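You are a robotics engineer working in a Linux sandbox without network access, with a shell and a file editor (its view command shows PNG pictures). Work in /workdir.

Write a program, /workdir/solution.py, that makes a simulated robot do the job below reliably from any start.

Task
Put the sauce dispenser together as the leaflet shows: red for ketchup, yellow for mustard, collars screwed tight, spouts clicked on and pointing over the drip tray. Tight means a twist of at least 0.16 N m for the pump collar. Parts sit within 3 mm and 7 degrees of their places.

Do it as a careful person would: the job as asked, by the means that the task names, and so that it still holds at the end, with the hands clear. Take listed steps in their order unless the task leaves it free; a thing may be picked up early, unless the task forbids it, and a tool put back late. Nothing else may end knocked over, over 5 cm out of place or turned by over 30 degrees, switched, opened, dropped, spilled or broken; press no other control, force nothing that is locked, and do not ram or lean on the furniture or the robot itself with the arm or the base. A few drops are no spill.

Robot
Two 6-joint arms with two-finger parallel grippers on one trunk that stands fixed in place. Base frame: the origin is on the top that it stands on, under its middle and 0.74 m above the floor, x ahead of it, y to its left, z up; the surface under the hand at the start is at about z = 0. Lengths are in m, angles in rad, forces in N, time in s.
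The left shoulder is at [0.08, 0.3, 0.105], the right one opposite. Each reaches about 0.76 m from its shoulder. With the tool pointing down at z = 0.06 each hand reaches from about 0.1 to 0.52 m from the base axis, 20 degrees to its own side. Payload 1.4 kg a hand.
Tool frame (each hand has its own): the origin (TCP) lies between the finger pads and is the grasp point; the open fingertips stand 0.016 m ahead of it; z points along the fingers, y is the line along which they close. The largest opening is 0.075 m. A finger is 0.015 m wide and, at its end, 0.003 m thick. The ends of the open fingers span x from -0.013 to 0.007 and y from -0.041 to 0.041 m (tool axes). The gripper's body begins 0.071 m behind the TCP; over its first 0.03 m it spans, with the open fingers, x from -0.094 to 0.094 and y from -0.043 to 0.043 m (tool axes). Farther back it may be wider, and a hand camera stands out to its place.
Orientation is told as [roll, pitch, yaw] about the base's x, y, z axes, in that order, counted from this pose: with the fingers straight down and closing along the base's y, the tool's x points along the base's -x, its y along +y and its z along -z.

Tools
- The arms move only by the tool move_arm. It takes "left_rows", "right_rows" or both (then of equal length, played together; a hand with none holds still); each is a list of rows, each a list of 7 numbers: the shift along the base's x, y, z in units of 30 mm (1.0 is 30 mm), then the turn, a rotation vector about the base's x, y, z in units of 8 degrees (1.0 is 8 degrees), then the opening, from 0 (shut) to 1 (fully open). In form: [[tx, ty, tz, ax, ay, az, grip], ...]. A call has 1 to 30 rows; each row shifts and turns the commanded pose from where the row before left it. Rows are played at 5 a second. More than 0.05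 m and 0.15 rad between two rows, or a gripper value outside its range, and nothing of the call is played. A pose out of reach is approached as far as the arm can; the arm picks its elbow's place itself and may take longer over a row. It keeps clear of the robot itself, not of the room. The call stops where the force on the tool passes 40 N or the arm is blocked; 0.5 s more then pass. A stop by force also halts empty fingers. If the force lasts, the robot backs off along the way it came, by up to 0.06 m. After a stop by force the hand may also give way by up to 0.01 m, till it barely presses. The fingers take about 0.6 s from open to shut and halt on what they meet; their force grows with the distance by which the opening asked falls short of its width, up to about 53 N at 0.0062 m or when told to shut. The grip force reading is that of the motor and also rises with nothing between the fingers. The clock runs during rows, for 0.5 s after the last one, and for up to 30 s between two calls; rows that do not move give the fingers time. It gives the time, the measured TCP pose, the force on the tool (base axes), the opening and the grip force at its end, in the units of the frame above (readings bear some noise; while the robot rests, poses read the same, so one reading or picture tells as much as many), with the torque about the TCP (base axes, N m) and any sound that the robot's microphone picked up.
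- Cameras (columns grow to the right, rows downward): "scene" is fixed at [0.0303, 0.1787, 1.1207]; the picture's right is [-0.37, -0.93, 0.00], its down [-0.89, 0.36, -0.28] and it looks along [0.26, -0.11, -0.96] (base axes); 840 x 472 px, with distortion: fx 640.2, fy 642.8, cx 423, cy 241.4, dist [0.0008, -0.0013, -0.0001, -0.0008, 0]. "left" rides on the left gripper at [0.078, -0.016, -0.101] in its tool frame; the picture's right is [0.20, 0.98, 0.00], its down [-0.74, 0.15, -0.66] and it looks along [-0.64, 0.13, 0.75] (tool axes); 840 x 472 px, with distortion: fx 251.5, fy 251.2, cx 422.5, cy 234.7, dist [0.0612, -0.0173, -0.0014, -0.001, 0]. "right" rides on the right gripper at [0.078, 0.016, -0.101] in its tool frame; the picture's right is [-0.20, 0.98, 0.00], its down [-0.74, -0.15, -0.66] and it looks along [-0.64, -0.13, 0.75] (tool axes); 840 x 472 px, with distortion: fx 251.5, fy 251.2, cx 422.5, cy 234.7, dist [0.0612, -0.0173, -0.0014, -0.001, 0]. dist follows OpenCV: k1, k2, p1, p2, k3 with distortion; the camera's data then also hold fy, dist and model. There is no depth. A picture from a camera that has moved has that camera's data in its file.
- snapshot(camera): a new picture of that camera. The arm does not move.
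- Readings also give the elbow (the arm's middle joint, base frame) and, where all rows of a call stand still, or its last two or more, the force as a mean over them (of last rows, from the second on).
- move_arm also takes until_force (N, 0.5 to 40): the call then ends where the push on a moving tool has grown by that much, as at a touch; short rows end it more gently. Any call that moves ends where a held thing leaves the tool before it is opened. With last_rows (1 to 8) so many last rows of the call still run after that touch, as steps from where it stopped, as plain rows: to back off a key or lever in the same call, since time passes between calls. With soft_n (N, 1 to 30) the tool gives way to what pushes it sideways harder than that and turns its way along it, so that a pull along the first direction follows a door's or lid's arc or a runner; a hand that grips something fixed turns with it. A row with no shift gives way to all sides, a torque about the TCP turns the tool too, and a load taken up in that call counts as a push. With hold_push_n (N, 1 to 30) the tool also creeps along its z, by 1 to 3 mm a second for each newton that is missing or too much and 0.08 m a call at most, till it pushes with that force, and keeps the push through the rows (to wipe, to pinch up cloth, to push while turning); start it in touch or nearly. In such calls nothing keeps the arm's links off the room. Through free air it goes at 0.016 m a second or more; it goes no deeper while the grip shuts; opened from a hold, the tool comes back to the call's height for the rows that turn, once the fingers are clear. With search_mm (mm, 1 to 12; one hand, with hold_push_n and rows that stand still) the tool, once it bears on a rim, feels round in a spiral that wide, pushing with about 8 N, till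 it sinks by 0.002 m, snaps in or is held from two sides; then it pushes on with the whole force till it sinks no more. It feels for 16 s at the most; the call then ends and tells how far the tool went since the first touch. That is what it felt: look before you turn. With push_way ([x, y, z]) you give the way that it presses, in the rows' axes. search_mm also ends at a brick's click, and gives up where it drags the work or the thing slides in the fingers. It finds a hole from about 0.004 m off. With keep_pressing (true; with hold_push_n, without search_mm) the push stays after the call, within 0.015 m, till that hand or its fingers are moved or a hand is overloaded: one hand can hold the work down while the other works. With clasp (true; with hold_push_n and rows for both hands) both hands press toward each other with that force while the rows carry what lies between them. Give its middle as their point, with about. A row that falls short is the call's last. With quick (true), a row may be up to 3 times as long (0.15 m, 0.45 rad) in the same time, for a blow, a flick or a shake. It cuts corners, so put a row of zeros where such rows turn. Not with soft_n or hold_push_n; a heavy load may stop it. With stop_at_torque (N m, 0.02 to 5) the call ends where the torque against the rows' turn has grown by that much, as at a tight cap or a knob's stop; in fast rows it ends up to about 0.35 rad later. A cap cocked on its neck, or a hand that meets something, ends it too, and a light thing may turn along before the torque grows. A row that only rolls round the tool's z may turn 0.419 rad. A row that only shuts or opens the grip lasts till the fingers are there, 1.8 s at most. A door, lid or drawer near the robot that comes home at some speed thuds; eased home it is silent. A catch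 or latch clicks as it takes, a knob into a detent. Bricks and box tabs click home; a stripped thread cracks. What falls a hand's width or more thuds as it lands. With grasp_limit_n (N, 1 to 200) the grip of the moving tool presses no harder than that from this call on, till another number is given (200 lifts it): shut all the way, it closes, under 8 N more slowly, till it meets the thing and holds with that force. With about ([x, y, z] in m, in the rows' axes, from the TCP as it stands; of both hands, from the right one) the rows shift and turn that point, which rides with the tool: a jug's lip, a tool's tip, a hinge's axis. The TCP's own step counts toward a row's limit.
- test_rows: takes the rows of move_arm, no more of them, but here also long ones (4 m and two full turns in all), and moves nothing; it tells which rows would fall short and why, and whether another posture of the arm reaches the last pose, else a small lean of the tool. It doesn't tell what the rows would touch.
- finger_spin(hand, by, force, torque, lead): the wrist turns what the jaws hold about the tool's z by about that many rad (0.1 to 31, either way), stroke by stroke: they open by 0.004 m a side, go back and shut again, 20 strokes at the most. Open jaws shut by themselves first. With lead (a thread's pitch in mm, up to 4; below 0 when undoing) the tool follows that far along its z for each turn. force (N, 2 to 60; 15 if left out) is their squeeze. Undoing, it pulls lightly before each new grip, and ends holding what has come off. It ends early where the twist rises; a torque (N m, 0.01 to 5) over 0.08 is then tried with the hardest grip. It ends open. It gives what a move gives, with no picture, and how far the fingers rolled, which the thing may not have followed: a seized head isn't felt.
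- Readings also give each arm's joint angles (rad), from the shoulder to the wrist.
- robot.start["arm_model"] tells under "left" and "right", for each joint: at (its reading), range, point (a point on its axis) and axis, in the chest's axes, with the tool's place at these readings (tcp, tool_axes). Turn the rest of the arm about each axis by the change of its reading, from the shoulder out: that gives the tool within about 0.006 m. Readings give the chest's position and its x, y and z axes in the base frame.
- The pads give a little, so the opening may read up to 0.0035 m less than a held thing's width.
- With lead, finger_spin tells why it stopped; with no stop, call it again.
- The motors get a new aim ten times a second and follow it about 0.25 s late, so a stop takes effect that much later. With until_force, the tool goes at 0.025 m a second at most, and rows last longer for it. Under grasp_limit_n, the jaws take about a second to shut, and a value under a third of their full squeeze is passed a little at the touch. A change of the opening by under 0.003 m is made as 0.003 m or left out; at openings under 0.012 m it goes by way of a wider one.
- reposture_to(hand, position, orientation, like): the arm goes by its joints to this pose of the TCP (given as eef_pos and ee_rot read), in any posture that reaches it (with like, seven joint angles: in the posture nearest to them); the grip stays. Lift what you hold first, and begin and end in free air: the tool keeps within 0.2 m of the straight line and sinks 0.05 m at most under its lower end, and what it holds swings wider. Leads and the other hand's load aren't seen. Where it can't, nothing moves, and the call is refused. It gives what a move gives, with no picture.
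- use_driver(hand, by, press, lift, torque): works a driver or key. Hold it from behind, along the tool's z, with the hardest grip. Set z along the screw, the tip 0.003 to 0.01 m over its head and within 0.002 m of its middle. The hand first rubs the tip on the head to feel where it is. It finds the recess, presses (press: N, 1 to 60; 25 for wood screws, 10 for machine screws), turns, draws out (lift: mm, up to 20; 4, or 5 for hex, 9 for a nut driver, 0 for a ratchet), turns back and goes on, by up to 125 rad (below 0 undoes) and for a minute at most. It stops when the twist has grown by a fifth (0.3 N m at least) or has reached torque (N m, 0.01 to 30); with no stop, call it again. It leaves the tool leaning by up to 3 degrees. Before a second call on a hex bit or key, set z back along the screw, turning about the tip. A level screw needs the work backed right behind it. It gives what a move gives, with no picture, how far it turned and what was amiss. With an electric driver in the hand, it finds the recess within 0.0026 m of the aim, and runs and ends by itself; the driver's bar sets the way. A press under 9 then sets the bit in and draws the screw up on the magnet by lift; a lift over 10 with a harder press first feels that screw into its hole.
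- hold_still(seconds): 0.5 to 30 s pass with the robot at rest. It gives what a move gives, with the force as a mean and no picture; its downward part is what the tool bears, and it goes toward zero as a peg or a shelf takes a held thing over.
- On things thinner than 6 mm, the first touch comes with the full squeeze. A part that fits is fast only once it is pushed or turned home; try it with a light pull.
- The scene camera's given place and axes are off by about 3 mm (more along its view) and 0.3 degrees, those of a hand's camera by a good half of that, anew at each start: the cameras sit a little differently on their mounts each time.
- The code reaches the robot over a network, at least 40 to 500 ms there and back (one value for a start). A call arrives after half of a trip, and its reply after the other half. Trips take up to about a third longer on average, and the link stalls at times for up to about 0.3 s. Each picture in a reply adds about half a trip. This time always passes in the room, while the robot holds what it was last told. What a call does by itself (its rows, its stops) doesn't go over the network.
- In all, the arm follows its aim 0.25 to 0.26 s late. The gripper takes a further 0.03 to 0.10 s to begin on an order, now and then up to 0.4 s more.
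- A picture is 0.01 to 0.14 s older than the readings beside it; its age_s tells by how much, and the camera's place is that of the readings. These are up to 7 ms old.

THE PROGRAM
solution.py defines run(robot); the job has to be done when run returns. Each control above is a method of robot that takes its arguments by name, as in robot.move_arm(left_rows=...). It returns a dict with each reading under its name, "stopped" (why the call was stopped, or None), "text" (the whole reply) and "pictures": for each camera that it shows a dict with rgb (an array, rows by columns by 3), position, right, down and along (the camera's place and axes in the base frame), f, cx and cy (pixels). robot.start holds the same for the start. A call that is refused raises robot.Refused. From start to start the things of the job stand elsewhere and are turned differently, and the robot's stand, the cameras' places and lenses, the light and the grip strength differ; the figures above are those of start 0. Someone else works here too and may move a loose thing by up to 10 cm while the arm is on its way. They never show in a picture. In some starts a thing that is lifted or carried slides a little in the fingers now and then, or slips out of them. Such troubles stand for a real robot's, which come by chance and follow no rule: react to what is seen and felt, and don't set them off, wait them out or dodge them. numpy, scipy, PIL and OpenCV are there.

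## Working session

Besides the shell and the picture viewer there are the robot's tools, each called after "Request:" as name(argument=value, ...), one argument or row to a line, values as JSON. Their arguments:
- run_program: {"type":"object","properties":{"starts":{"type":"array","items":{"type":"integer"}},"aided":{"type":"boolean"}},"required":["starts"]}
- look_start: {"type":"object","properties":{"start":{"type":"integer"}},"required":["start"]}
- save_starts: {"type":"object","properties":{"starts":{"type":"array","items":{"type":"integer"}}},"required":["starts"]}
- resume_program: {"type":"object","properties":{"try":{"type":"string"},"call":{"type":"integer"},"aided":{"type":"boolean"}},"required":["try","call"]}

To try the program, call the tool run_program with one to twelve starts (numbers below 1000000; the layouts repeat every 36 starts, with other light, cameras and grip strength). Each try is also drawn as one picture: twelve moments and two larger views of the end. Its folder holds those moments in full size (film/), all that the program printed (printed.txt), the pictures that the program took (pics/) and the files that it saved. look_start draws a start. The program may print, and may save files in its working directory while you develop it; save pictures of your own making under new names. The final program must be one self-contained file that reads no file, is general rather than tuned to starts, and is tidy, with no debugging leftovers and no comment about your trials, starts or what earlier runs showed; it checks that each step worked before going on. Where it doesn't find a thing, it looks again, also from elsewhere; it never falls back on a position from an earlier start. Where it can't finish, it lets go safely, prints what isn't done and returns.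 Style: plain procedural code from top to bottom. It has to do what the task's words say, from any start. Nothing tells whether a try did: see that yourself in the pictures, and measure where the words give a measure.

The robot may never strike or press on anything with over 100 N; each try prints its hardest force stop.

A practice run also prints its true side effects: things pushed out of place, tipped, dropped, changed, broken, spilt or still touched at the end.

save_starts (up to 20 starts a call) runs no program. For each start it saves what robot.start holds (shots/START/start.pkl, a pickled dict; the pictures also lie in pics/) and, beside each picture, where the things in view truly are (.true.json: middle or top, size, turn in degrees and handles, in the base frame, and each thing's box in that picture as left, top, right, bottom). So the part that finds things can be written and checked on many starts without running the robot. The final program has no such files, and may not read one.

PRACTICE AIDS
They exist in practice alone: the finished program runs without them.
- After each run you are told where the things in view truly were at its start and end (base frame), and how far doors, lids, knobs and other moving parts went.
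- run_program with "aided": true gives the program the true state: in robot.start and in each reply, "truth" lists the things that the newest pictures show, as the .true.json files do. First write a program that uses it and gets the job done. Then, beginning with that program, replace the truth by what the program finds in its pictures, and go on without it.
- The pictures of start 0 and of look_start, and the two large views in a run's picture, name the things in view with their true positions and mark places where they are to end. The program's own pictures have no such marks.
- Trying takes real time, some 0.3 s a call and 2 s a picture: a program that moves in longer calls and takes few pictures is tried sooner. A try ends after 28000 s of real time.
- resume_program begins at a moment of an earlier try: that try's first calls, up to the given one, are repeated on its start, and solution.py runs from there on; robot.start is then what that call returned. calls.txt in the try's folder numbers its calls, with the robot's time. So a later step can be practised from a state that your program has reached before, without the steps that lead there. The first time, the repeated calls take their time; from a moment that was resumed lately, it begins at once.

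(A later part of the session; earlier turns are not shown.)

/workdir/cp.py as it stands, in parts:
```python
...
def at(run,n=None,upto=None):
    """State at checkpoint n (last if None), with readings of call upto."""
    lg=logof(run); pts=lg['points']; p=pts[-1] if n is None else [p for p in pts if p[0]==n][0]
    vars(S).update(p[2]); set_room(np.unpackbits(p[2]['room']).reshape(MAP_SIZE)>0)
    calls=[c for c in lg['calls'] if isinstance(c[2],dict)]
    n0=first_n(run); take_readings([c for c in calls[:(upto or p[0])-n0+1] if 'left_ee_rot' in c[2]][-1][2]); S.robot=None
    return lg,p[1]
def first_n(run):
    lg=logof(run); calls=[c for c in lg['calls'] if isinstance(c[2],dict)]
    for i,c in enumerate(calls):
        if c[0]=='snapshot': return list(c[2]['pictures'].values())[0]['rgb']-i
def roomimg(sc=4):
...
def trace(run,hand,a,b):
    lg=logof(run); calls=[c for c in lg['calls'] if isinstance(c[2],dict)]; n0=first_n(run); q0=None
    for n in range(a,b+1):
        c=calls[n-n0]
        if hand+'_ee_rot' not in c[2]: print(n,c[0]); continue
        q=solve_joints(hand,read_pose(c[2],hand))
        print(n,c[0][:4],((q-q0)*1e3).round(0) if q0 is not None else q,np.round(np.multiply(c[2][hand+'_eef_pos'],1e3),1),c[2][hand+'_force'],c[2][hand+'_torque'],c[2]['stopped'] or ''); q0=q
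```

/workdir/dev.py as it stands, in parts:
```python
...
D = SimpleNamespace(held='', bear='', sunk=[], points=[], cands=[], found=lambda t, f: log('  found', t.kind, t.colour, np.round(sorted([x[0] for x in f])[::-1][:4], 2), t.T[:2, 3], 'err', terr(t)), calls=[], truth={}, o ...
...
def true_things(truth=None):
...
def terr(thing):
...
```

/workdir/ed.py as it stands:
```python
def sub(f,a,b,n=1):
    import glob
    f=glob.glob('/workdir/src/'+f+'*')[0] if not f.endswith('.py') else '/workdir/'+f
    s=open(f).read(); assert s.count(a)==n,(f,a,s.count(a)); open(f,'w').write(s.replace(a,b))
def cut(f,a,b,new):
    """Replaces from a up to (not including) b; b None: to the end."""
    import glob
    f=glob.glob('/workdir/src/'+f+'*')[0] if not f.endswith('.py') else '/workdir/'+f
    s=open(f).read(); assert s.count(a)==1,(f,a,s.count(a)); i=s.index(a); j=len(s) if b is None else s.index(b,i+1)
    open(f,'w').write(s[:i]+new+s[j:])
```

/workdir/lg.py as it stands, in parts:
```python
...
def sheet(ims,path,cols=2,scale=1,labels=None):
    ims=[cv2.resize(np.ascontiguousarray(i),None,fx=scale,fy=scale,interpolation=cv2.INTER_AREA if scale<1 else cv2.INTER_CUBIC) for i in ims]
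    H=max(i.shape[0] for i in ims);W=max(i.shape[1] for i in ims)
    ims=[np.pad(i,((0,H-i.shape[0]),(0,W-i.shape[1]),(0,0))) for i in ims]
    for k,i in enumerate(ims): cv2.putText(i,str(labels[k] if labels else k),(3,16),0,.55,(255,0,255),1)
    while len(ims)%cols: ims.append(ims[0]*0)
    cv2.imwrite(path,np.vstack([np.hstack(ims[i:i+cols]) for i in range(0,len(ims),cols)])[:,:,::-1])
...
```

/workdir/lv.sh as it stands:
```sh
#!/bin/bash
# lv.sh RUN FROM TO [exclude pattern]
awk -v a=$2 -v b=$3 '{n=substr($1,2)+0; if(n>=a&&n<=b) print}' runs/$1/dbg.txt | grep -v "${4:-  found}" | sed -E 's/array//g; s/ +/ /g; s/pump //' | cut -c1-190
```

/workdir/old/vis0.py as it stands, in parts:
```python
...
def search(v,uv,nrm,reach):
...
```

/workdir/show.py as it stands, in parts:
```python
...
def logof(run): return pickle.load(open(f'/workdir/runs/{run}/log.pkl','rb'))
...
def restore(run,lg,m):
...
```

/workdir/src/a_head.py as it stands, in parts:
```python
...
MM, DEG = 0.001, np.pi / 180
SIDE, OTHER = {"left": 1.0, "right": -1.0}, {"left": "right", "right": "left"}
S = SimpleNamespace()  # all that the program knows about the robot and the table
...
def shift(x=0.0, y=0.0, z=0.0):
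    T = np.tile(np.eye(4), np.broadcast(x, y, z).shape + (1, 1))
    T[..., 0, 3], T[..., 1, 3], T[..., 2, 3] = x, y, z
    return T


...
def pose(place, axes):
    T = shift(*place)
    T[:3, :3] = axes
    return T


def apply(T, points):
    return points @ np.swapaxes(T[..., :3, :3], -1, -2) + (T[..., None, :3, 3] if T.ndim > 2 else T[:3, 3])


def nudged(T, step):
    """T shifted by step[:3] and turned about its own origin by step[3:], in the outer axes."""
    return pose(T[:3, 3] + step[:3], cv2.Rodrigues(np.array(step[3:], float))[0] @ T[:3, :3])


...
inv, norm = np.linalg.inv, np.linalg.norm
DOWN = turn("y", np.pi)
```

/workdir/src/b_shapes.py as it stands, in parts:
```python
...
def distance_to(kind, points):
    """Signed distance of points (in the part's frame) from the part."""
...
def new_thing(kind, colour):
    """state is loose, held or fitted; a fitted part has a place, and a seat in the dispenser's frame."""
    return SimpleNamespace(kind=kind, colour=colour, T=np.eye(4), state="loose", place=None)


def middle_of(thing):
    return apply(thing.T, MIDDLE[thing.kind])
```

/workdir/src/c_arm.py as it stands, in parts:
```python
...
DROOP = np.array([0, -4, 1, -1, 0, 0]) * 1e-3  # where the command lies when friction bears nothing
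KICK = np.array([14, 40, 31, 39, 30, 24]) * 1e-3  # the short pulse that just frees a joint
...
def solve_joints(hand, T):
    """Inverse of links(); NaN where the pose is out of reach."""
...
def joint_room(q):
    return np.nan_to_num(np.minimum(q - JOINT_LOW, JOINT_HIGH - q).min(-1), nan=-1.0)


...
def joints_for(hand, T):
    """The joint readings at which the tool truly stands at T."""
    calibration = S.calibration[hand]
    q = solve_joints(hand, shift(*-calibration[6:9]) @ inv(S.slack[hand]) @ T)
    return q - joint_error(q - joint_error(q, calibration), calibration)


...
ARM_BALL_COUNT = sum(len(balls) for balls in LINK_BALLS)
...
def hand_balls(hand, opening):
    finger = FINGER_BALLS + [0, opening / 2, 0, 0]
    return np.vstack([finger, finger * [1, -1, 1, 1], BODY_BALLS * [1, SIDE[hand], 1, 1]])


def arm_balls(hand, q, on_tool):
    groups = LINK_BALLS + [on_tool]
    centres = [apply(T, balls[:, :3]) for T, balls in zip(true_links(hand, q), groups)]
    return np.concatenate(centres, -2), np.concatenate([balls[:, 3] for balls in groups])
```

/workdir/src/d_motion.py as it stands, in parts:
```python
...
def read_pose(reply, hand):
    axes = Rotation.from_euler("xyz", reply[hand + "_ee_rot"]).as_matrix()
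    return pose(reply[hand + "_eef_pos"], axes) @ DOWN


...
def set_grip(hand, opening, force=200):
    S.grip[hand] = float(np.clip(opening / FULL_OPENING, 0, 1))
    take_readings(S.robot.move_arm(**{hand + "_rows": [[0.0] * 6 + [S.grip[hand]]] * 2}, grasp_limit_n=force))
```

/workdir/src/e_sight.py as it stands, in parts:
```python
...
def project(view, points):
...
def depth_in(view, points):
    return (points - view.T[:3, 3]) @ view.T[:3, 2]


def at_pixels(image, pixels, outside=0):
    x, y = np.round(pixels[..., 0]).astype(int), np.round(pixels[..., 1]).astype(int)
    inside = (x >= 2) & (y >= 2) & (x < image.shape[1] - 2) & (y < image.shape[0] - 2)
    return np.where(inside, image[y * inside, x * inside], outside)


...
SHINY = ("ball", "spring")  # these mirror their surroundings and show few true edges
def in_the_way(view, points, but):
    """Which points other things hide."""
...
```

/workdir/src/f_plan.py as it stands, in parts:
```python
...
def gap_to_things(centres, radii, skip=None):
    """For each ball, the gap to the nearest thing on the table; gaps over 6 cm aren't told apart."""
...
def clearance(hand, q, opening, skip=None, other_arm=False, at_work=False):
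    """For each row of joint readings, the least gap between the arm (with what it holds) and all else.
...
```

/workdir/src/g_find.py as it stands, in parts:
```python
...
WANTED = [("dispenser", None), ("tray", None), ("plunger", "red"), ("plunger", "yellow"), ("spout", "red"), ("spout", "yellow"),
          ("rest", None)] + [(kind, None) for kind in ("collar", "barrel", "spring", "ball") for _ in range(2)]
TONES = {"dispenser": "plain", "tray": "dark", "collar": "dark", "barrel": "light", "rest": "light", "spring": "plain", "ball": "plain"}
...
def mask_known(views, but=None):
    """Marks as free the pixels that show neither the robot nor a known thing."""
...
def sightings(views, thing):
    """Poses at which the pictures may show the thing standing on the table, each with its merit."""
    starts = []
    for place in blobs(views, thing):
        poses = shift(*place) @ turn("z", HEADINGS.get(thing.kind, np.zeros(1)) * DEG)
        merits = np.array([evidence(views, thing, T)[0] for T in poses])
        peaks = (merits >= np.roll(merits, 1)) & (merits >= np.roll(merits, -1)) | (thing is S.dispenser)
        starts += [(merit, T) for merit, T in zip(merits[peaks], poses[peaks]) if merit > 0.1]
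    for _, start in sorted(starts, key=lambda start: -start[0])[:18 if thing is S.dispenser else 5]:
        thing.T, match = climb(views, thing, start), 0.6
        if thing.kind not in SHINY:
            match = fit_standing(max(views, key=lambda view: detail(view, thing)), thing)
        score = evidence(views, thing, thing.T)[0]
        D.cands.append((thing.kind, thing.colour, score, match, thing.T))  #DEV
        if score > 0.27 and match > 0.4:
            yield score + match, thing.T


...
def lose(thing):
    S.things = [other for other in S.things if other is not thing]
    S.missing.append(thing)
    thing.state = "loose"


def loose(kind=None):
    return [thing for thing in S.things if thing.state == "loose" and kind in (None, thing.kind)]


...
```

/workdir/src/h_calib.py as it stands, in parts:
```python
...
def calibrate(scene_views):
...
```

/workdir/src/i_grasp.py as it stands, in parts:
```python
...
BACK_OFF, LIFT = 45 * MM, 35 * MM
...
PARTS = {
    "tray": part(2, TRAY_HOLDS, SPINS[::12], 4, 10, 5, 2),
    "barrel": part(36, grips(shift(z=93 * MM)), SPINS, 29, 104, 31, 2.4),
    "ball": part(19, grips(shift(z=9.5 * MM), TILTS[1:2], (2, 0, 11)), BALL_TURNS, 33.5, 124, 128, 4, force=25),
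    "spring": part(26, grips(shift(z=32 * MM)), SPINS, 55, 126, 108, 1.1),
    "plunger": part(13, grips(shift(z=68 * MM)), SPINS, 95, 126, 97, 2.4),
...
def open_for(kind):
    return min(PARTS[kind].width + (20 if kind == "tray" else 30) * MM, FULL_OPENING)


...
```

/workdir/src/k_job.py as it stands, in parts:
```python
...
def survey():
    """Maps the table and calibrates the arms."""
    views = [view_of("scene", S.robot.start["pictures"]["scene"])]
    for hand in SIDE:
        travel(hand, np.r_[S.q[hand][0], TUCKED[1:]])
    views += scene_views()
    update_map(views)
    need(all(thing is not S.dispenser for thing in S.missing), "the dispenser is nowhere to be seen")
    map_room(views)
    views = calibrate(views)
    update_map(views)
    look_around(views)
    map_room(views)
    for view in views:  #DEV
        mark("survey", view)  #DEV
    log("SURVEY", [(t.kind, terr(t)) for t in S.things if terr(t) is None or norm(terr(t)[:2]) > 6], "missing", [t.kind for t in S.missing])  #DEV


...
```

```bash
cd /workdir && grep -h "SURVEY" runs/021_*/dbg.txt | cut -c1-200 | sed -E 's/array//g; s/ +/ /g'; ./lv.sh 021_start1 158 192 "refit" | cut -c1-150; echo; ./lv.sh 021_start5 155 198 "refit" | cut -c1-150 | tail -12
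```

```text
[32 62s] SURVEY [('spring', ([-6., -3., 0.])), ('spring', ([-116., -256., 0.])), ('ball', ([-7. , -4. , -0.5]))] missing []
[32 68s] SURVEY [] missing []
[33 66s] SURVEY [('spring', ([5., 5., 0.])), ('ball', ([ 6. , 2. , -0.5]))] missing []
[32 61s] SURVEY [] missing []
[32 61s] SURVEY [] missing []
[32 59s] SURVEY [] missing []
[32 62s] SURVEY [] missing []
[32 79s] SURVEY [] missing []
[160 243s] mouth 0.75 bear 0.78 [-0.375 2.133 0.82 0.462 0.141 -0.047]
[160 243s] DONE ball red
[161 243s] lost ball None 0.0 1.0 [ 0.466 -0.131]
[161 243s] found ball None [1.02 0.89 0.89] [0.288 0.615] err [146. 637. -33.5]
[161 243s] PICK ball left 1.41 tilt 24 24 at [0.288 0.615] to [ 0.26 -0.016 0.128]
[165 252s] loose ball 0.0 0.07 [0.11 0.051 0. ] err [-103.9 922.1 -0.5]
[166 252s] found ball None [1.09 0.89 0.88] [ 0.301 -0.665] err [ -91. -358. -0.5]
[166 252s] SETBACK the ball is no longer where it was
[167 252s] PICK ball right 1.44 tilt 24 24 at [ 0.301 -0.665] to [ 0.26 -0.016 0.128]
[171 259s] loose ball 0.0 0.0 [0.034 0.065 0. ] err [ -91. -357.9 -0.5]
[172 259s] found ball None [0.89 0.88] [ 0.528 -0.058] err [136. 249. -0.5]
[172 259s] SETBACK the ball is no longer where it was
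[173 259s] PICK ball right 2.96 tilt 45 24 at [ 0.528 -0.058] to [ 0.26 -0.016 0.128]
[176 268s] loose ball 0.25 0.53 [ 3.84 14.155 0. ] err [139.8 263.2 -0.5]
[179 271s] loose ball 0.17 0.39 [-7.011 -1.945 0. ] err [132.8 261.2 -0.5]
[180 271s] found ball None [0.88] [0.215 0.149] err [ 73. 171. -33.5]
[180 271s] SETBACK the ball is no longer where it was
[183 274s] PICK ball left 1.27 tilt 0 24 at [0.215 0.149] to [ 0.26 -0.016 0.128]
[187 285s] loose ball 0.3 0.6 [ 3.49 -2.628 0. ] err [ 76.5 168.4 -33.5]
[190 288s] loose ball 0.17 0.51 [7.542 3.371 0. ] err [ 84. 171.7 -33.5]
[191 288s] SETBACK the ball is no longer where it was

[178 230s] loose ball 0.58 0.7 [-0.35 -0.466 0. ] err [-4.3 0.5 -0.5]
[180 232s] loose ball 0.28 0.62 [-2.304 1.382 0. ] err [-6.7 1.9 -0.5]
[184 236s] miss [-0.629 1.02 -0.382]
[186 241s] lifted 17.5 held 0.83 0.80 [ 0.383 0.012 -0.098 -0.087 0.267 -0.008] err [-7. 1.5 27.7]
[188 246s] high bear 0.70 [-1.022 -0.244 0.355 0.094 -0.031 -0.301] held 0.83 0.80 [ 0.383 0.012 -0.098 -0.087 0.267 -0.008] rel (([-2.4, -1.7, -0.5])
[192 248s] lined 1 1 0.4 bear 0.68 [-2.367 0.627 0.439 0.089 -0.06 -0.222] held 0.83 0.80 [ 0.383 0.012 -0.098 -0.087 0.267 -0.008] rel (([-2. , -2.2,
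[193 250s] lowered [-2.111 -2.577 -7.718] [1.4, 1.8, 0.5]
[194 250s] NOTE move_arm None heard: thud
[196 253s] mouth 0.76 bear 0.65 [-2.35 0.773 0.927 0.128 -0.152 -0.102]
[196 253s] DONE ball red
[197 253s] SETBACK no hand can reach the ball
[198 253s] SETBACK no hand can reach the ball
```

```bash
cd /workdir && cat > t.py <<'EOF'
from cp import *
ims=[];labs=[]
for s in (1,5,6,2):
    run=f'021_start{s}'; lg=logof(run); V=[m for m in lg['views'] if m['tag']=='survey']
    tr=[m for m in lg['views'] if m['tag']=='scene'][-1]['truth']
    vs=[restore(run,lg,m) for m in V]; D.truth=tr; off=terr(S.dispenser)[:3]*MM*[1,1,0]
    for k,T,x in true_things(tr):
        if k not in('ball','spring'): continue
        t=new_thing(k,None); t.T=shift(*off)@T; p=middle_of(t)
        cand=[v for v in vs[3:] if depth_in(v,p)>.05 and not at_pixels(v.robot,project(v,p[None]),True)[0] and not in_the_way(v,p[None],min(S.things,key=lambda u:norm(middle_of(u)-p)))[0]]
        cand.sort(key=lambda v:norm(v.T[:3,3]-p))
        for v in [vs[2]]+(cand+[vs[1]]*3)[:2]:
            u=project(v,p); sc=60/(0.035/depth_in(v,p)*v.f[0])
            ims.append(cv2.warpAffine(v.rgb,np.array([[sc,0,60-sc*u[0]],[0,sc,60-sc*u[1]]]),(120,120),flags=cv2.INTER_CUBIC)); labs.append(f'{s}{k[0]} {norm(v.T[:3,3]-p):.2f}')
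sheet(ims,'/workdir/v/a.png',12,1,labs)
EOF
python3 t.py
```

```text
(no output)
```

View /workdir/v/a.png

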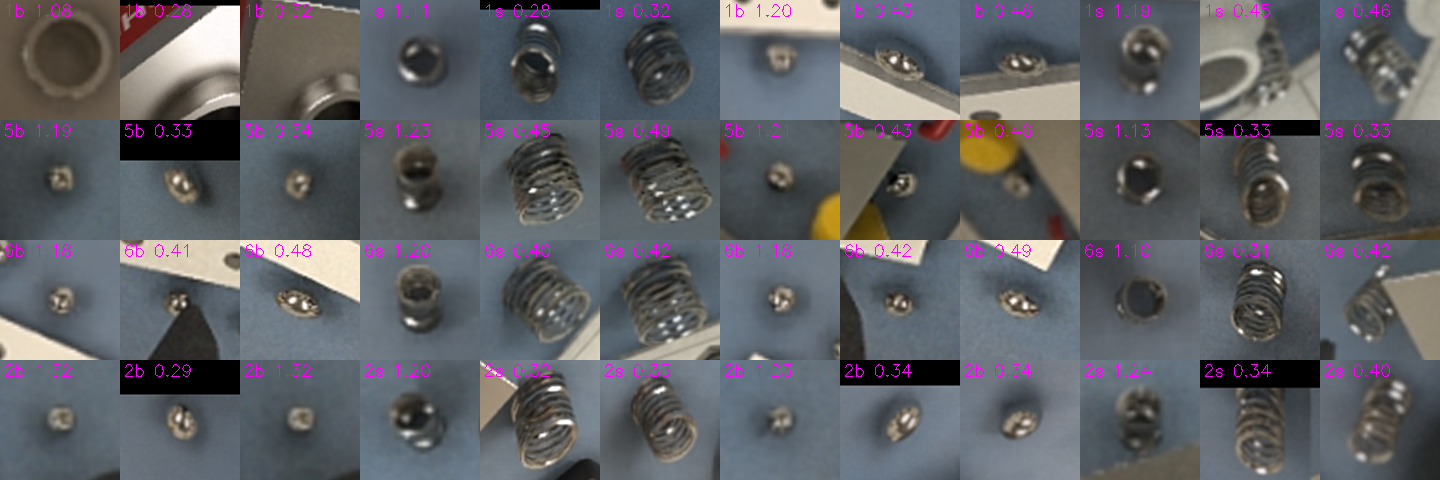

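```bash
cd /workdir && cat > sv.py <<'EOF'
from cp import *
D.out=open('/dev/null','w'); D.found=lambda t,f:0
def survey_of(run):
    lg=logof(run); V=[m for m in lg['views'] if m['tag']=='survey']
    allt={}
    for m in [m for m in lg['views'] if m['tag']=='scene'][:2]:
        for t in m['truth']: allt[(t['name'],tuple(np.round(t['centre'],2)))]=t
    for t in lg['calls'][0][2]['truth']: allt.setdefault((t['name'],tuple(np.round(t['centre'],2))),t)
    vs=[restore(run,lg,m) for m in V]; D.truth=list(allt.values())
    return vs,terr(S.dispenser)[:3]*MM*[1,1,0]
EOF
cat > t.py <<'EOF'
from sv import *
for s in (1,2,5,6,8,9,10,21):
    vs,off=survey_of(f'021_start{s}'); S.things=[t for t in S.things if t.kind not in SHINY]
    out=[]; mask_known(vs)
    tt=[(k,shift(*off)@T) for k,T,x in true_things() if k in SHINY]
    for kind in SHINY:
      for name,views in (('sc',vs[:3]),('all',vs)):
        t=new_thing(kind,None); D.cands=[]; list(sightings(views,t)); r={}
        for c in D.cands:
            d=[norm(T[:2,3]-c[4][:2,3]) for k,T in tt]; i=int(np.argmin(d)); key=tt[i][0][0]+str(i) if d[i]<.02 else 'x'
            r[key]=max(r.get(key,0),c[2])
        out.append(f"{kind[0].upper()}{name} "+' '.join(f"{k[0]}{v*100:.0f}" for k,v in sorted(r.items())))
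    print(s,*out,sep=' | ',flush=True)
EOF
time python3 t.py
```

```text
1 | Bsc b74 b72 s32 s39 x25 | Ball b78 b70 x33 | Ssc b19 b47 s46 s68 x17 | Sall b37 s61 s54 x37
2 | Bsc b74 b67 s43 s42 x29 | Ball b75 b75 s26 x32 | Ssc b20 b16 s54 s59 x22 | Sall b20 b15 s62 s73
5 | Bsc b70 b65 s33 x31 | Ball b73 b66 x42 | Ssc b23 b25 s62 s53 x39 | Sall b20 b22 s67 s62 x24
6 | Bsc b75 b77 s37 s34 x25 | Ball b71 b76 x31 | Ssc b24 b18 s61 s48 x36 | Sall b21 s56 s60 x36
8 | Bsc b61 b72 s43 s40 x15 | Ball b63 b68 s29 x21 | Ssc b19 b19 s43 s64 | Sall b17 b14 s48 s67 x42
9 | Bsc b71 b75 s42 x26 | Ball b74 b77 x45 | Ssc b18 b22 s55 s65 x21 | Sall b19 s63 s71 x21
10 | Bsc b77 b71 x33 | Ball b78 b76 s27 x24 | Ssc b41 b23 s62 s66 x30 | Sall b19 b18 s68 s48
21 | Bsc b65 b72 s42 x38 | Ball b65 b71 s23 x38 | Ssc b32 b21 s49 s66 x20 | Sall b26 b18 s63 s71 x24
real	0m11.109s
user	0m10.981s
sys	0m0.463s
```

```bash
cd /workdir && cat > t.py <<'EOF'
from ed import *
sub('g','''("rest", None)] + [(kind, None) for kind in ("collar", "barrel", "spring", "ball") for _ in range(2)]''','''("rest", None)] + [(kind, None) for kind in ("collar", "barrel", "ball", "spring") for _ in range(2)]''')
sub('g','''        if score > 0.27 and match > 0.4:''','''        if score > {"ball": 0.5, "spring": 0.35}.get(thing.kind, 0.27) and match > 0.4:''')
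sub('k','''    views = calibrate(views)
''','''    views = calibrate(views)
    for thing in loose("ball") + loose("spring"):
        lose(thing)
''')
EOF
python3 t.py; cat > why.py <<'EOF'
from cp import *
D.out=open('/dev/null','w')
def why(t,T=None,top=3,holds=None,opening=None):
    how=PARTS[t.kind]; T=t.T if T is None else T; holds=how.holds if holds is None else holds
    for hand in SIDE:
        tools=(T@how.alike[:,None]@holds).reshape(-1,4,4); op=opening or open_for(t.kind)
        q=joints_for(hand,tools); room=joint_room(q); ok=room>0.035
        if not ok.any(): print(hand,'no reach',room.max().round(3)); continue
        tools,q=tools[ok],q[ok]; g=clearance(hand,q,op,t,at_work=True)
        g2=np.array([np.where(joint_room(qq)>.035,clearance(hand,np.nan_to_num(qq),o,t,at_work=True),-1) for qq,o in ((joints_for(hand,shift(z=LIFT)@tools),how.width),(joints_for(hand,tools@shift(z=-BACK_OFF)),op))])
        for i in np.argsort(-np.minimum(g,g2.min(0)))[:top]:
            c,r=arm_balls(hand,q[i],hand_balls(hand,op)); c,r=c[2:],r[2:]
            gs={'table':(c[:,2]-r)}
            for u in S.things:
                if u is not t: gs[u.kind+str(np.round(u.T[:2,3],2))]=distance_to(u.kind,apply(inv(u.T),c))-r
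            th,S.things=S.things,[]; gs['room']=gap_to_things(c,r); S.things=th
            w=sorted(gs,key=lambda k:gs[k].min())[:2]
            print(hand,'tilt',round(np.arccos(-tools[i,2,2])/DEG),'q',q[i].round(1),'gap',(g[i]/MM).round(),(g2[:,i]/MM).round(),[(k,int(gs[k].argmin()+2-ARM_BALL_COUNT),round(gs[k].min()/MM)) for k in w])
if __name__=='__main__':
    at(sys.argv[1],int(sys.argv[2]) if sys.argv[2]!='-' else None)
    for t in loose(sys.argv[3]): print(t.T[:2,3]); why(t)
    cv2.imwrite('v/a.png',roomimg()[:,:,::-1])
EOF
python3 why.py 021_start5 - ball
```

```text
[0.522 0.048]
left tilt 35 q [-0.4  0.8  1.3  0.6 -0.4 -0.6] gap -8.0 [ 3. -0.] [('dispenser[0.37 0.01]', 37, -3), ('table', 12, 5)]
left tilt 45 q [-0.4  0.7  1.5  0.3 -0.5 -0.6] gap -8.0 [ 3. -9.] [('dispenser[0.37 0.01]', 24, -3), ('collar[0.42 0.2 ]', 36, -2)]
left tilt 24 q [-0.4  1.   0.9  1.  -0.3 -0.6] gap -9.0 [-7.  2.] [('room', -1, -9), ('dispenser[0.37 0.01]', 36, -3)]
right tilt 45 q [0.5 0.8 1.2 0.5 0.5 0.6] gap -12.0 [-12.  -5.] [('dispenser[0.37 0.01]', 36, -7), ('spout[0.52 0.  ]', 17, 3)]
right tilt 35 q [0.6 1.  0.8 0.8 0.4 0.7] gap -10.0 [ -9. -13.] [('dispenser[0.37 0.01]', 36, -5), ('room', -1, 4)]
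right tilt 45 q [0.5 1.  0.9 0.8 0.7 0.9] gap -17.0 [-15. -15.] [('room', -1, -17), ('table', 12, 5)]
```

```bash
cd /workdir && ./lv.sh 021_start2 33 118 "refit\|found\|^ \|slid" | cut -c1-150 | head -34; grep -A22 Traceback runs/021_start2/dbg.txt | grep "solution.py" | awk '{print $NF}' | tr '\n' ' '
```

```text
[33 66s] calibration [0.8 0.81 0.82 0.85 0.8 0.84 0.91 0.82 0.83 0.77 0.75 0.83 0.85] {'left': (([ 0.06, 0.08, -0.77, 1.13, 0.21, 2.27]), ([ 2.6, 2.2,
[33 66s] SURVEY [('spring', ([5., 5., 0.])), ('ball', ([ 6. , 2. , -0.5]))] missing []
[34 66s] PICK tray left 2.17 tilt 0 0 at [0.328 0.671] to [0.223 0.336 0.005]
[37 77s] loose tray -0.0 0.19 [-1.83 7.922 0. ] err [65.4 17.1 1.2 1.4]
[38 77s] SETBACK the tray is no longer where it was
[39 77s] PICK tray left 2.78 tilt 24 24 at [0.26 0.713] to [0.223 0.336 0.005]
[42 81s] loose tray 0.4 0.38 [ 0.487 25.236 0. ] err [-0. 75.9 1.2 -0. ]
[42 81s] SETBACK the tray has been moved
[43 81s] PICK tray left 3.78 tilt 24 24 at [0.261 0.738] to [0.223 0.336 0.005]
[46 84s] loose tray 0.64 0.72 [ -0.862 -38.216 0. ] err [-0.9 37.7 1.2 -0.2]
[46 84s] SETBACK the tray has been moved
[47 84s] PICK tray left 3.12 tilt 0 0 at [0.26 0.7 ] to [0.223 0.336 0.005]
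[50 88s] loose tray 0.56 0.65 [ -1.142 -16.969 0. ] err [-2. 20.8 1.2 -0.6]
[53 91s] loose tray 0.63 0.94 [ 1.462 -16.041 0. ] err [-0.6 4.7 1.2 -0. ]
[53 91s] SETBACK the tray has been moved
[56 94s] PICK tray left 3.66 tilt 24 24 at [0.26 0.667] to [0.223 0.336 0.005]
[59 100s] loose tray 0.6 0.71 [ 2.837 -0.307 0. ] err [ 2.3 4.4 1.2 -0.2]
[61 102s] loose tray 0.54 0.77 [-2.039 -0.877 0. ] err [ 0.2 3.5 1.2 -0.5]
[64 106s] miss [ 0.146 -0.469 0.478]
[67 108s] lifted 1.9 held 0.62 0.84 [ 0.292 0.273 -0.975 -0.066 -2.933 -0.449] err [ 3.1 2.8 -0.7 0. ]
[67 108s] SETBACK no free way for the arm
[78 127s] set down [32.0, 31.5, 29.3, 29.2, 27.6] [0.196 0.002 0. ]
[81 130s] PICK tray right 2.85 tilt 35 35 at [0.197 0.002] to [0.223 0.336 0.005]
[86 144s] loose tray 0.64 0.7 [-0.038 3.455 0. ] err [ 2.5 -0.2 1.2 -0.9]
[91 149s] loose tray 0.53 0.65 [-1.301 -0.03 0. ] err [ 1.2 -0.2 1.2 -0.6]
[93 151s] miss [ 0.17 1.276 -0.208]
[96 154s] lifted 2.2 held 0.57 0.67 [-0.132 -0.547 0.379 0.07 -0.065 -0.092] err [0.1 1.4 1.1 0.4]
[98 159s] high bear 0.65 [ 0.109 1.659 0.992 0.075 -0.048 -0.226] held 0.51 0.58 [-0.372 -0.159 0.35 0.405 -0.011 -0.091] rel (([-2.1, -0.2, 1.2]), 2)
[118 179s] Traceback (most recent call last):
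[118 179s] cpu 21 rss 419
run run carry_out fit enter line_up state sinking_slope 
```

```bash
cd /workdir && ./lv.sh 021_start6 33 44 "refit\|found" | cut -c1-150;  ./lv.sh 021_start6 150 320 "refit\|found" | sed -E 's/held [0-9. ]+\[[^]]*\]//' | cut -c1-150 | head -48
```

```text
[33 59s] PICK tray left 1.6 tilt 0 0 at [0.406 0.357] to [0.239 0.099 0.005]
[36 71s] loose tray 0.56 0.57 [-5.767 0.324 0. ] err [-7.2 0.8 1.2 -1. ]
[39 74s] loose tray 0.6 0.61 [-1.373 0.809 0. ] err [-8.6 1.6 1.2 -1.1]
[40 75s] miss [-0.403 0.064 0.842]
[42 76s] NOTE move_arm stopped in row 5 (left hand): the held thing left the tool; the commanded pose is now the measured one stopped in row 5 (left h
[42 78s] SETBACK the tray slipped out of the fingers
[150 203s] PICK ball right 1.58 tilt 12 24 at [ 0.485 -0.16 ] to [0.307 0.023 0.128]
[154 213s] loose ball 0.65 0.59 [-1.995 -4.839 0. ] err [-5. -1.8 -0.5]
[159 217s] loose ball 0.67 0.66 [-2.061 1.101 0. ] err [-7.1 -0.7 -0.5]
[165 224s] miss [5.911 1.387 4.801]
[165 224s] SETBACK the hand can't get to the ball
[168 226s] PICK ball right 1.8 tilt 24 24 at [ 0.472 -0.204] to [0.307 0.023 0.128]
[171 230s] loose ball 0.63 0.81 [-3.664 -4.443 0. ] err [-7.7 -0.4 -0.5]
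[174 232s] loose ball 0.47 0.55 [-5.668 -0.641 0. ] err [-13.3 -1.1 -0.5]
[180 238s] miss [2.417 0.514 1.801]
[181 242s] SETBACK the fingers missed the ball
[182 242s] NOTE move_arm None heard: thud
[183 243s] NOTE move_arm None heard: thud, thud, thud
[184 245s] PICK ball right 1.71 tilt 12 24 at [ 0.481 -0.164] to [0.307 0.023 0.128]
[187 248s] loose ball 0.64 0.56 [0.621 1.903 0. ] err [-6.4 1.2 -0.5]
[190 251s] loose ball 0.69 0.72 [-2.296 0.309 0. ] err [-8.7 1.5 -0.5]
[196 257s] miss [ 1.787 -0.449 3.265]
[198 261s] lifted 17.6  err [-14.1 2.1 27.8]
[200 265s] high bear 0.69 [-0.875 1.439 -0.817 0.258 0.401 0.054]  rel (([-3.1, -2.7, 2.1]), 18) aim [0. 0. 0.]
[241 299s] lined 7 32 6.0 bear 0.73 [-2.943 1.833 0.377 -0.121 -0.148 -0.385]  rel (([-3.1, -4. , 1.4]), 18)
[241 299s] SETBACK the ball can't be lined up
[255 316s] set down [19.4, 17.7, 17.7, 17.6] [ 0.275 -0.234 0.001]
[258 319s] lost ball None 0.0 1.0 [ 0.463 -0.208]
[258 319s] PICK ball right 1.33 tilt 0 35 at [ 0.272 -0.244] to [0.307 0.023 0.128]
[261 323s] loose ball 0.69 0.66 [5.669 8.267 0. ] err [-5.6 -0.2 -0.5]
[264 326s] loose ball 0.63 0.72 [-0.356 1.509 0. ] err [-6. 1.3 -0.5]
[265 327s] miss [-0.543 0.632 -0.292]
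[267 331s] lifted 17.6  err [-12.3 1.7 33.1]
[269 335s] high bear 0.74 [-3.55 0.216 0.286 -0.841 0.115 -0.025]  rel (([ 0. , -0.1, 0.6]), 53) aim [0. 0. 0.]
[310 369s] lined 7 32 3.5 bear 0.75 [-3.16 1.271 0.137 -0.308 -0.113 -0.148]  rel (([-0.2, -0.7, 1.3]), 53)
[310 369s] lowered [-2.596 1.931 1.006] [0.6, -1.1, 0.3]
[313 372s] mouth 0.84 bear 0.78 [-1.425 0.033 0.874 0.216 -0.005 -0.241]
[313 372s] DONE ball red
[314 372s] PICK ball left 1.34 tilt 12 24 at [0.298 0.66 ] to [0.188 0.01 0.128]
[318 381s] loose ball 0.0 0.11 [ 0.138 -0.249 0. ] err None
[319 381s] SETBACK the ball is no longer where it was
[320 381s] SETBACK no hand can reach the ball
```

```bash
cd /workdir && cat > rel.py <<'EOF'
import sys,re,glob,numpy as np
R={}
for f in sorted(glob.glob(f'runs/{sys.argv[1]}_*/dbg.txt')):
    kind=None; first=False; s=f.split('start')[1].split('/')[0]
    for l in open(f):
        m=re.search(r'PICK (\w+) (\w+) \S+ tilt (\d+) (\d+)',l)
        if m: kind=m[1]; cur=dict(s=s,hand=m[2][0],tilt=m[4],rel=None,sunk='',trims=0); R.setdefault(kind,[]).append(cur)
        m=re.search(r'lined (\d+) (\d+) .* rel \(array\(\[(.*?)\]\), (\d+)',l)
        if m:
            cur['trims']+=int(m[2])
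            if cur['rel'] is None: cur['rel']=m[3].replace(' ','')+('/%s'%m[4] if kind!='ball' and int(m[4])>2 else '')
        m=re.search(r'sunk (True|False)',l)
        if m: cur['sunk']+=m[1][0]
for k,v in R.items(): print(k.upper(),*[f"{c['s']}{c['hand']}{c['tilt']}:{c['rel']} {c['sunk']}{c['trims']}" for c in v if c['rel']],sep=' | ')
EOF
python3 rel.py 021; python3 -c "
from cp import *
trace('021_start6','right',159,165); trace('021_start6','right',225,235)
lg=logof('021_start6'); print(lg['points'][-1][2]['kick']['right']/KICK)" | cut -c1-120
```

```text
TRAY | 1l12:0.6,-0.5,0.2/3 11 | 10l0:2.4,-1.,-0.8 2 | 21l0:-0.,-1.3,-5.9 5 | 5l12:-1.,-0.7,2.1 20 | 6l24:-0.2,-0.4,0.7 4 | 8l24:0.8,0.,0.2 6 | 9l0:1.3,1.1,-10.4 32
BARREL | 1r24:-0.3,-0.6,0.5 T3 | 1l35:-0.9,-0.1,0.5 T2 | 10r24:-1.4,0.4,0.4 T12 | 10l24:-1.2,0.5,1. T3 | 21l24:0.5,-0.3,-1.1 T4 | 21r24:-0.5,0.1,0.1 T4 | 5l24:0.,0.2,-0.3 T6 | 5r24:0.4,0.3,-0.2 FT9 | 6l24:0.2,0.1,1.3 T2 | 6l24:-0.3,0.7,0.1 T2 | 8r35:-0.4,-0.3,0.7 FFT5 | 8l24:0.,-0.9,-0.9 T2 | 9l24:0.4,0.,0.2 T4
BALL | 1r24:-1.6,-1.9,1.4 1 | 10r24:-1.5,0.6,1.4 5 | 10r24:-3.1,-2.7,3. 3 | 21r35:-1.2,-3.5,0.2 2 | 21r24:-0.,-1.,0.3 0 | 5r35:-2.,-2.2,-0.4 1 | 6r24:-3.1,-4.,1.4 32 | 6r35:-0.2,-0.7,1.3 32 | 8r24:-2.4,-0.8,1.7 1 | 8r24:-2.2,-3.4,2.4 2
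SPRING | 10l24:0.5,-2.5,-0.2 FFFFFFFFF62 | 10l24:1.5,-2.7,-0.3 FFT22 | 10r45:-2.,-1.6,2. FFFT24 | 21l24:1.6,-2.7,-2. FFFFFFFFF42 | 21l24:1.6,-5.7,-2.2 FFFFFFFFF58 | 21l12:2.8,-0.9,-1.4 FFFFFFFFF48 | 21l35:6.2,-3.4,-1.9 FFFFFFFFF47 | 21l35:0.8,-1.4,0.1 T6 | 21l24:1.8,-1.4,-1./3 FT12 | 8l24:2.,-2.6,-3.5/4 FFFFT32 | 8r35:2.,2.7,-1.7 FFFFT16
PLUNGER | 10r35:-0.6,-1.5,0.8 T4 | 10l24:-0.5,1.7,1.8 T4 | 21r35:-0.2,-0.7,0.6 FT30 | 21l24:-1.2,0.1,2.7 T3 | 8r35:0.6,-1.3,0.2 T2 | 8l24:0.6,2.,2.7/10 32 | 8l24:2.,3.4,0.8/10 32 | 8l45:-0.5,2.1,0./7 T32
COLLAR | 10r35:0.8,0.,0.1 T1 | 10l24:1.3,2.3,4.4/9 FFFFT81 | 21l24:1.2,0.7,-0.7 T3 | 8r35:0.3,0.7,0.2 T3 | 8l24:0.1,0.1,-0.3 T9
SPOUT
159 snapshot
160 move [0.316 0.655 1.299 0.924 0.035 0.231] [ 490.3 -164.1   35.2] [1.5, 0.5, 0.9] [-0.07, 0.01, 0.0] 
161 move [ 2.  0. 11.  1. -1.  1.] [ 486.9 -164.4   32.2] [1.9, 0.9, 0.9] [-0.03, 0.0, 0.01] 
162 move [  3.   0.  20. -26.  -3.  -0.] [ 487.  -163.5   27.1] [1.4, -0.8, 0.2] [0.03, 0.01, -0.01] 
163 move [ 1. -0. 19. -7. -6. -1.] [ 483.5 -165.3   22.3] [4.5, 0.3, 1.4] [0.01, 0.04, 0.01] 
164 move [  5.   0.   6. -22.  -2.  -8.] [ 486.1 -162.1   21.1] [4.6, 0.8, 0.6] [0.03, 0.0, 0.08] 
165 move [  2. -15.  29.  -5. -12.   2.] [ 480.7 -165.4   19.8] [4.4, 0.4, 1.6] [0.04, 0.04, 0.02] 
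225 move [ 1.009  0.086  1.754  0.664 -0.067  0.474] [302.4  25.8 145.8] [1.7, 1.9, 2.5] [-0.04, 0.05, 0.05] 
226 move [  8.  -1.  12. -17. -28.   1.] [303.9  25.6 144.5] [2.7, 3.1, 2.2] [-0.02, 0.07, 0.05] 
227 snapshot
228 move [  9.  -8.   4.  -3. -17. -29.] [301.6  26.  146.6] [2.5, 1.3, 1.0] [-0.04, 0.04, 0.05] 
229 move [-1. -0.  2. -3. -0.  0.] [301.9  26.  146.4] [1.8, 2.4, 2.2] [-0.05, 0.06, 0.11] 
230 move [  7.  -0.   4.  -7. -25. -28.] [301.8  25.9 146.2] [2.3, 2.1, 2.0] [-0.02, 0.03, 0.07] 
231 move [  8.   1.  -0.   0. -18.  -0.] [301.4  26.  146.6] [2.5, 3.1, 2.3] [-0.05, 0.09, 0.07] 
232 snapshot
233 move [ 0. -2.  4. -9. -0. -0.] [301.8  27.  147.1] [1.7, 2.8, 1.4] [-0.02, 0.06, 0.07] 
234 move [  0.   0.   3.  -4.  -8. -29.] [301.7  26.8 146.1] [1.7, 2.3, 2.7] [-0.07, 0.07, 0.03] 
235 move [  4.  -0.   4.  -7. -16. -30.] [301.6  26.7 145.4] [2.9, 3.6, 2.5] [-0.04, 0.09, 0.04] 
[[1.6   0.658 1.258 1.146 0.6   0.6  ]
 [1.    1.134 1.    0.987 1.267 1.6  ]]
```

```bash
cd /workdir && cat > cm.py <<'EOF'
from cp import *
def commands(run):
    """Per call: hand, commanded joints per row, joints before and after."""
    lg=logof(run); calls=[c for c in lg['calls'] if isinstance(c[2],dict)]; n0=first_n(run); out={}
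    C={h:read_pose(calls[0][2],h) for h in SIDE}; Q={h:solve_joints(h,C[h]) for h in SIDE}
    for i,(name,kw,r) in enumerate(calls):
        if 'left_ee_rot' not in r: continue
        now={h:solve_joints(h,read_pose(r,h)) for h in SIDE}
        if name=='reposture_to':
            C[kw['hand']]=pose(kw['position'],Rotation.from_euler('xyz',kw['orientation']).as_matrix())@DOWN
        for h in SIDE:
            if name=='move_arm' and h+'_rows' in kw:
                Ts=[]
                for row in kw[h+'_rows']:
                    C[h]=nudged(C[h],np.r_[np.array(row[:3])*.03,np.array(row[3:6])*8*DEG]); Ts.append(C[h])
                out[i+n0]=SimpleNamespace(hand=h,cmd=solve_joints(h,np.array(Ts)),q0=Q[h],q1=now[h],kw=kw,r=r)
                if r['stopped']: C[h]=read_pose(r,h)
        Q=now
    return out
EOF
cat > t.py <<'EOF'
from cm import *
c=commands('021_start6')
for n in (153,155,156,157,158,160,161,162,163,164,165,228,229,230,231):
    if n in c:
        x=c[n]; print(n,len(x.cmd),'want',((x.cmd[-1]-DROOP-x.q0)*1e3).round(),'got',((x.q1-x.q0)*1e3).round(),'lead',((x.cmd[-2]-x.cmd[-1])*1e3).round())
EOF
python3 t.py | sed 's/\. / /g; s/  */ /g'
```

```text
153 17 want [1204 1410 -578 -107 83 232.] got [1217 1380 -520 -141 64 221.] lead [ 7 22 -17 -22 15 11.]
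155 2 want [-15 -5 -2 -4 2 13.] got [ -5 -16 25 -24 -4 6.] lead [-14 -40 0 -39 -0 24.]
156 2 want [ -0 -0 -8 0 -20 6.] got [ 1 1 8 -9 -25 6.] lead [ 0 0 -31 0 -30 28.]
157 2 want [ 0 -10 -0 -5 0 0.] got [ 2 -15 17 -23 -0 -2.] lead [ 0 -36 0 -35 -0 -0.]
158 6 want [-16 101 -13 -46 50 6.] got [ -6 69 10 -75 24 1.] lead [ -7 22 -17 -22 15 11.]
160 3 want [-6 29 -8 16 25 1.] got [ 1 -1 3 -2 -0 -1.] lead [ -6 22 -17 22 15 -0.]
161 3 want [ -7 30 -10 17 26 2.] got [ 2 0 11 1 -1 1.] lead [ -7 22 -17 22 15 0.]
162 2 want [-0 18 -0 -4 3 -0.] got [ 3 0 20 -26 -3 -0.] lead [ 0 40 0 -31 30 -0.]
163 2 want [ 0 6 -0 0 -2 -0.] got [ 1 -0 19 -7 -6 -1.] lead [ -0 44 0 -0 -26 0.]
164 2 want [ 0 0 -9 -2 0 -5.] got [ 5 0 6 -22 -2 -8.] lead [ -0 -0 -35 -27 0 -24.]
165 2 want [ -0 -8 -0 4 -10 5.] got [ 2 -15 29 -5 -12 2.] lead [ 0 -32 0 39 -22 28.]
228 2 want [ -1 -2 -3 3 -5 -30.] got [ 9 -8 4 -3 -17 -29.] lead [ 0 -24 0 0 -18 -28.]
229 2 want [-7 0 -0 0 0 -0.] got [-1 -0 2 -3 -0 0.] lead [-18 0 0 0 -0 -0.]
230 2 want [ -0 0 -0 0 -19 -29.] got [ 7 -0 4 -7 -25 -28.] lead [ 0 0 0 0 -18 -28.]
231 2 want [ -0 0 -0 0 -11 -0.] got [ 8 1 -0 0 -18 -0.] lead [ 0 0 0 0 -18 -0.]
```

```bash
cd /workdir && grep -c NOTE runs/021_*/dbg.txt | tr '\n' ' '; echo; grep "NOTE\|SETBACK\|REFUSED" runs/021_start8/dbg.txt | grep -v "heard" | cut -c1-130 | head -24; cat > t.py <<'EOF'
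from cm import *
import sys
for s,h in ((8,'left'),(8,'right'),(10,'left'),(9,'left'),(21,'left')):
    c=commands(f'021_start{s}'); R=[(n,(x.q1-x.cmd[-1]+DROOP)*1e3) for n,x in c.items() if x.hand==h and len(x.cmd)>=2 and 'grasp_limit_n' not in x.kw]
    print(s,h,*[f"{a}:{np.median([r for n,r in R if a<=n<a+150],0).round().astype(int)}".replace('  ',' ').replace('  ',' ') for a in range(0,1200,150) if sum(a<=n<a+150 for n,r in R)>10])
EOF
python3 t.py
```

```text
runs/021_start1/dbg.txt:0 runs/021_start10/dbg.txt:0 runs/021_start2/dbg.txt:0 runs/021_start21/dbg.txt:1 runs/021_start5/dbg.txt:1 runs/021_start6/dbg.txt:3 runs/021_start8/dbg.txt:19 runs/021_start9/dbg.txt:1 
[138 199s] SETBACK the barrel has been moved
[335 413s] SETBACK no free way for the arm
[516 597s] SETBACK the plunger can't be lined up
[550 635s] SETBACK the hand can't get to the plunger
[570 656s] SETBACK the hand can't get to the plunger
[633 718s] SETBACK the plunger can't be lined up
[666 758s] SETBACK the hand can't get to the plunger
[715 808s]   NOTE move_arm None left hand out of reach, approached as far as the arm can: row 1 (row 1: joint 4 at its end (1 is a
[1056 1375s]   NOTE move_arm stopped in row 19 (left hand): the held thing left the tool; the commanded pose is now the measured o
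[1081 1423s]   NOTE move_arm None right hand out of reach, approached as far as the arm can: row 3 (row 3: the arm would meet the 
[1088 1433s] SETBACK the hand can't get to the spout
[1108 1462s] SETBACK the hand can't get to the spout
[1121 1480s]   NOTE move_arm None right hand out of reach, approached as far as the arm can: row 6 (row 6: the arm would meet the 
[1123 1481s]   NOTE move_arm None right hand out of reach, approached as far as the arm can: row 2 (row 2: the arm would meet the 
[1124 1482s]   NOTE move_arm None right hand out of reach, approached as far as the arm can: row 2 (row 2: the arm would meet the 
[1125 1484s]   NOTE move_arm None right hand out of reach, approached as far as the arm can: row 2 (row 2: the arm would meet the 
[1126 1484s]   NOTE move_arm None right hand out of reach, approached as far as the arm can: row 2 (row 2: the arm would meet the 
[1127 1486s]   NOTE move_arm None right hand out of reach, approached as far as the arm can: row 3 (row 3: the arm would meet the 
[1128 1487s]   NOTE move_arm None right hand out of reach, approached as far as the arm can: row 3 (row 3: the arm would meet the 
[1128 1488s] SETBACK the hand can't get to the spout
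[1133 1493s]   NOTE move_arm None right hand out of reach, approached as far as the arm can: row 7 (row 7: the arm would meet the 
[1133 1495s] SETBACK no free way for the arm
[1142 1505s]   NOTE move_arm None right hand out of reach, approached as far as the arm can: row 3 (row 3: the arm would meet the 
[1144 1506s]   NOTE move_arm None right hand out of reach, approached as far as the arm can: row 2 (row 2: the arm would meet the 
8 left 0:[-1 -7 1 2 1 0] 150:[-1 -1 0 1 1 0] 300:[-1 -6 0 1 2 0] 450:[-16 0 0 2 7 23] 600:[-11 1 -1 8 2 23] 900:[0 0 0 2 0 4] 1050:[ 1 -2 0 -1 2 1]
8 right 0:[ 0 -2 -1 1 -1 -1] 150:[-1 1 4 0 1 0] 300:[ 1 -4 -1 1 -1 -1] 750:[ 0 -2 1 0 0 -1] 900:[-1 0 -3 1 1 2] 1050:[ 0 -77 81 -12 0 7]
10 left 0:[ 0 -4 2 0 1 0] 150:[ 0 -1 2 -2 0 0] 300:[ 0 -5 3 -2 0 0] 450:[ 0 -4 3 -2 0 0] 600:[ 0 -2 7 -2 0 -4] 750:[ 3 -1 0 1 0 -8] 900:[ 4 -1 0 1 -1 -6]
9 left 0:[ 0 0 0 0 -1 0] 150:[ 0 2 1 -1 1 -4]
21 left 0:[ 0 -2 0 2 1 0] 150:[ 0 -1 -1 1 1 0] 300:[ 0 -1 0 1 1 0] 450:[ 0 -1 -1 1 0 0] 600:[ 0 -1 -1 1 0 0] 750:[ 0 -1 0 1 0 0] 900:[ 1 0 -1 1 -1 -1] 1050:[ 2 0 -1 1 0 -5]
```

```bash
cd /workdir && cat > t.py <<'EOF'
from cm import *
c=commands('021_start8')
for n,x in c.items():
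    if x.hand=='left' and 425<n<470 and (len(x.cmd)>4 or n%3==0): print(n,len(x.cmd),((x.q1-x.cmd[-1]+DROOP)*1e3).round().astype(int),joint_room(x.cmd).min().round(3),x.cmd[np.argmin(joint_room(x.cmd))].round(2))
print()
for n,x in c.items():
    if x.hand=='right' and n in(1081,1121,1123): print(n,x.cmd[-1].round(2),x.r['right_eef_pos'],x.r['text'].split('\n')[0][-90:])
EOF
python3 t.py | sed 's/  */ /g';  ./lv.sh 021_start8 1066 1122 "refit\|found\|NOTE" | cut -c1-130
```

```text
456 14 [-14 -20 35 -3 9 23] 0.361 [ 0.81 -0.68 1.71 1.17 0.02 0.01]
459 2 [ -8 -11 0 4 15 15] 0.603 [-0.17 0.28 1.54 0.93 0. -0.08]
462 2 [-8 -9 6 -2 14 7] 0.611 [-0.2 0.33 1.55 0.92 0.09 -0.1 ]
463 6 [-13 -24 25 -6 29 18] 0.663 [-0.19 0.32 1.57 0.87 0.03 -0.08]
465 2 [-5 -9 0 4 7 9] 0.735 [-0.18 0.37 1.59 0.8 0. -0.07]
468 2 [-7 -2 3 -3 5 11] 0.742 [-0.18 0.37 1.6 0.79 0.04 -0.06]

1081 [ 1.38 0.87 1.04 0.64 -0.03 0.02] [0.1714, 0.2402, 0.0397] time: 1424.5
1121 [1.34 0.88 1.01 0.68 0.19 0.33] [0.1701, 0.2365, 0.0389] time: 1481.3
1123 [1.34 0.88 1.03 0.67 0.19 0.34] [0.1693, 0.2421, 0.0412] time: 1482.5
[1067 1398s] twist 0.004 0.68
[1072 1405s] collar 0.65 0.9 bear 0.71 ('collar', [0.226, 0.027, 0.112], -163.0, 0, [0.092, 0.132])
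[1072 1405s] DONE tighten yellow
[1073 1405s] PICK spout right 1.74 tilt 35 35 at [0.162 0.259] to [ 0.28 -0.28 0. ]
[1078 1420s] loose spout 0.56 0.41 [-0.709 9.638 -0. ] err [-1.1 13.3 -0. -0.4]
[1082 1424s] loose spout 0.6 0.58 [-2.352 -6.593 0. ] err [-4. 6.7 -0. -1.3]
[1088 1433s] miss [ 2.515 13.394 -13.855]
[1088 1433s] SETBACK the hand can't get to the spout
[1091 1436s] PICK spout right 2.08 tilt 35 35 at [0.159 0.262] to [ 0.28 -0.2 0. ]
[1094 1443s] loose spout 0.57 0.61 [-2.211 6.095 0. ] err [-5.9 12.8 -0. -0.8]
[1102 1454s] loose spout 0.54 0.45 [-2.636 -1.885 0. ] err [-8.3 10.9 -0. -0.4]
[1108 1462s] miss [ 2.018 15.889 -13.212]
[1108 1462s] SETBACK the hand can't get to the spout
[1111 1465s] PICK spout right 2.02 tilt 35 35 at [0.154 0.266] to [ 0.28 -0.2 0. ]
[1114 1471s] loose spout 0.59 0.43 [3.586 1.082 0. ] err [-4.8 12. -0. -0.5]
[1122 1481s] loose spout 0.58 0.38 [-1.98 -2.817 0. ] err [-6.7 9.2 -0. -0.3]
```

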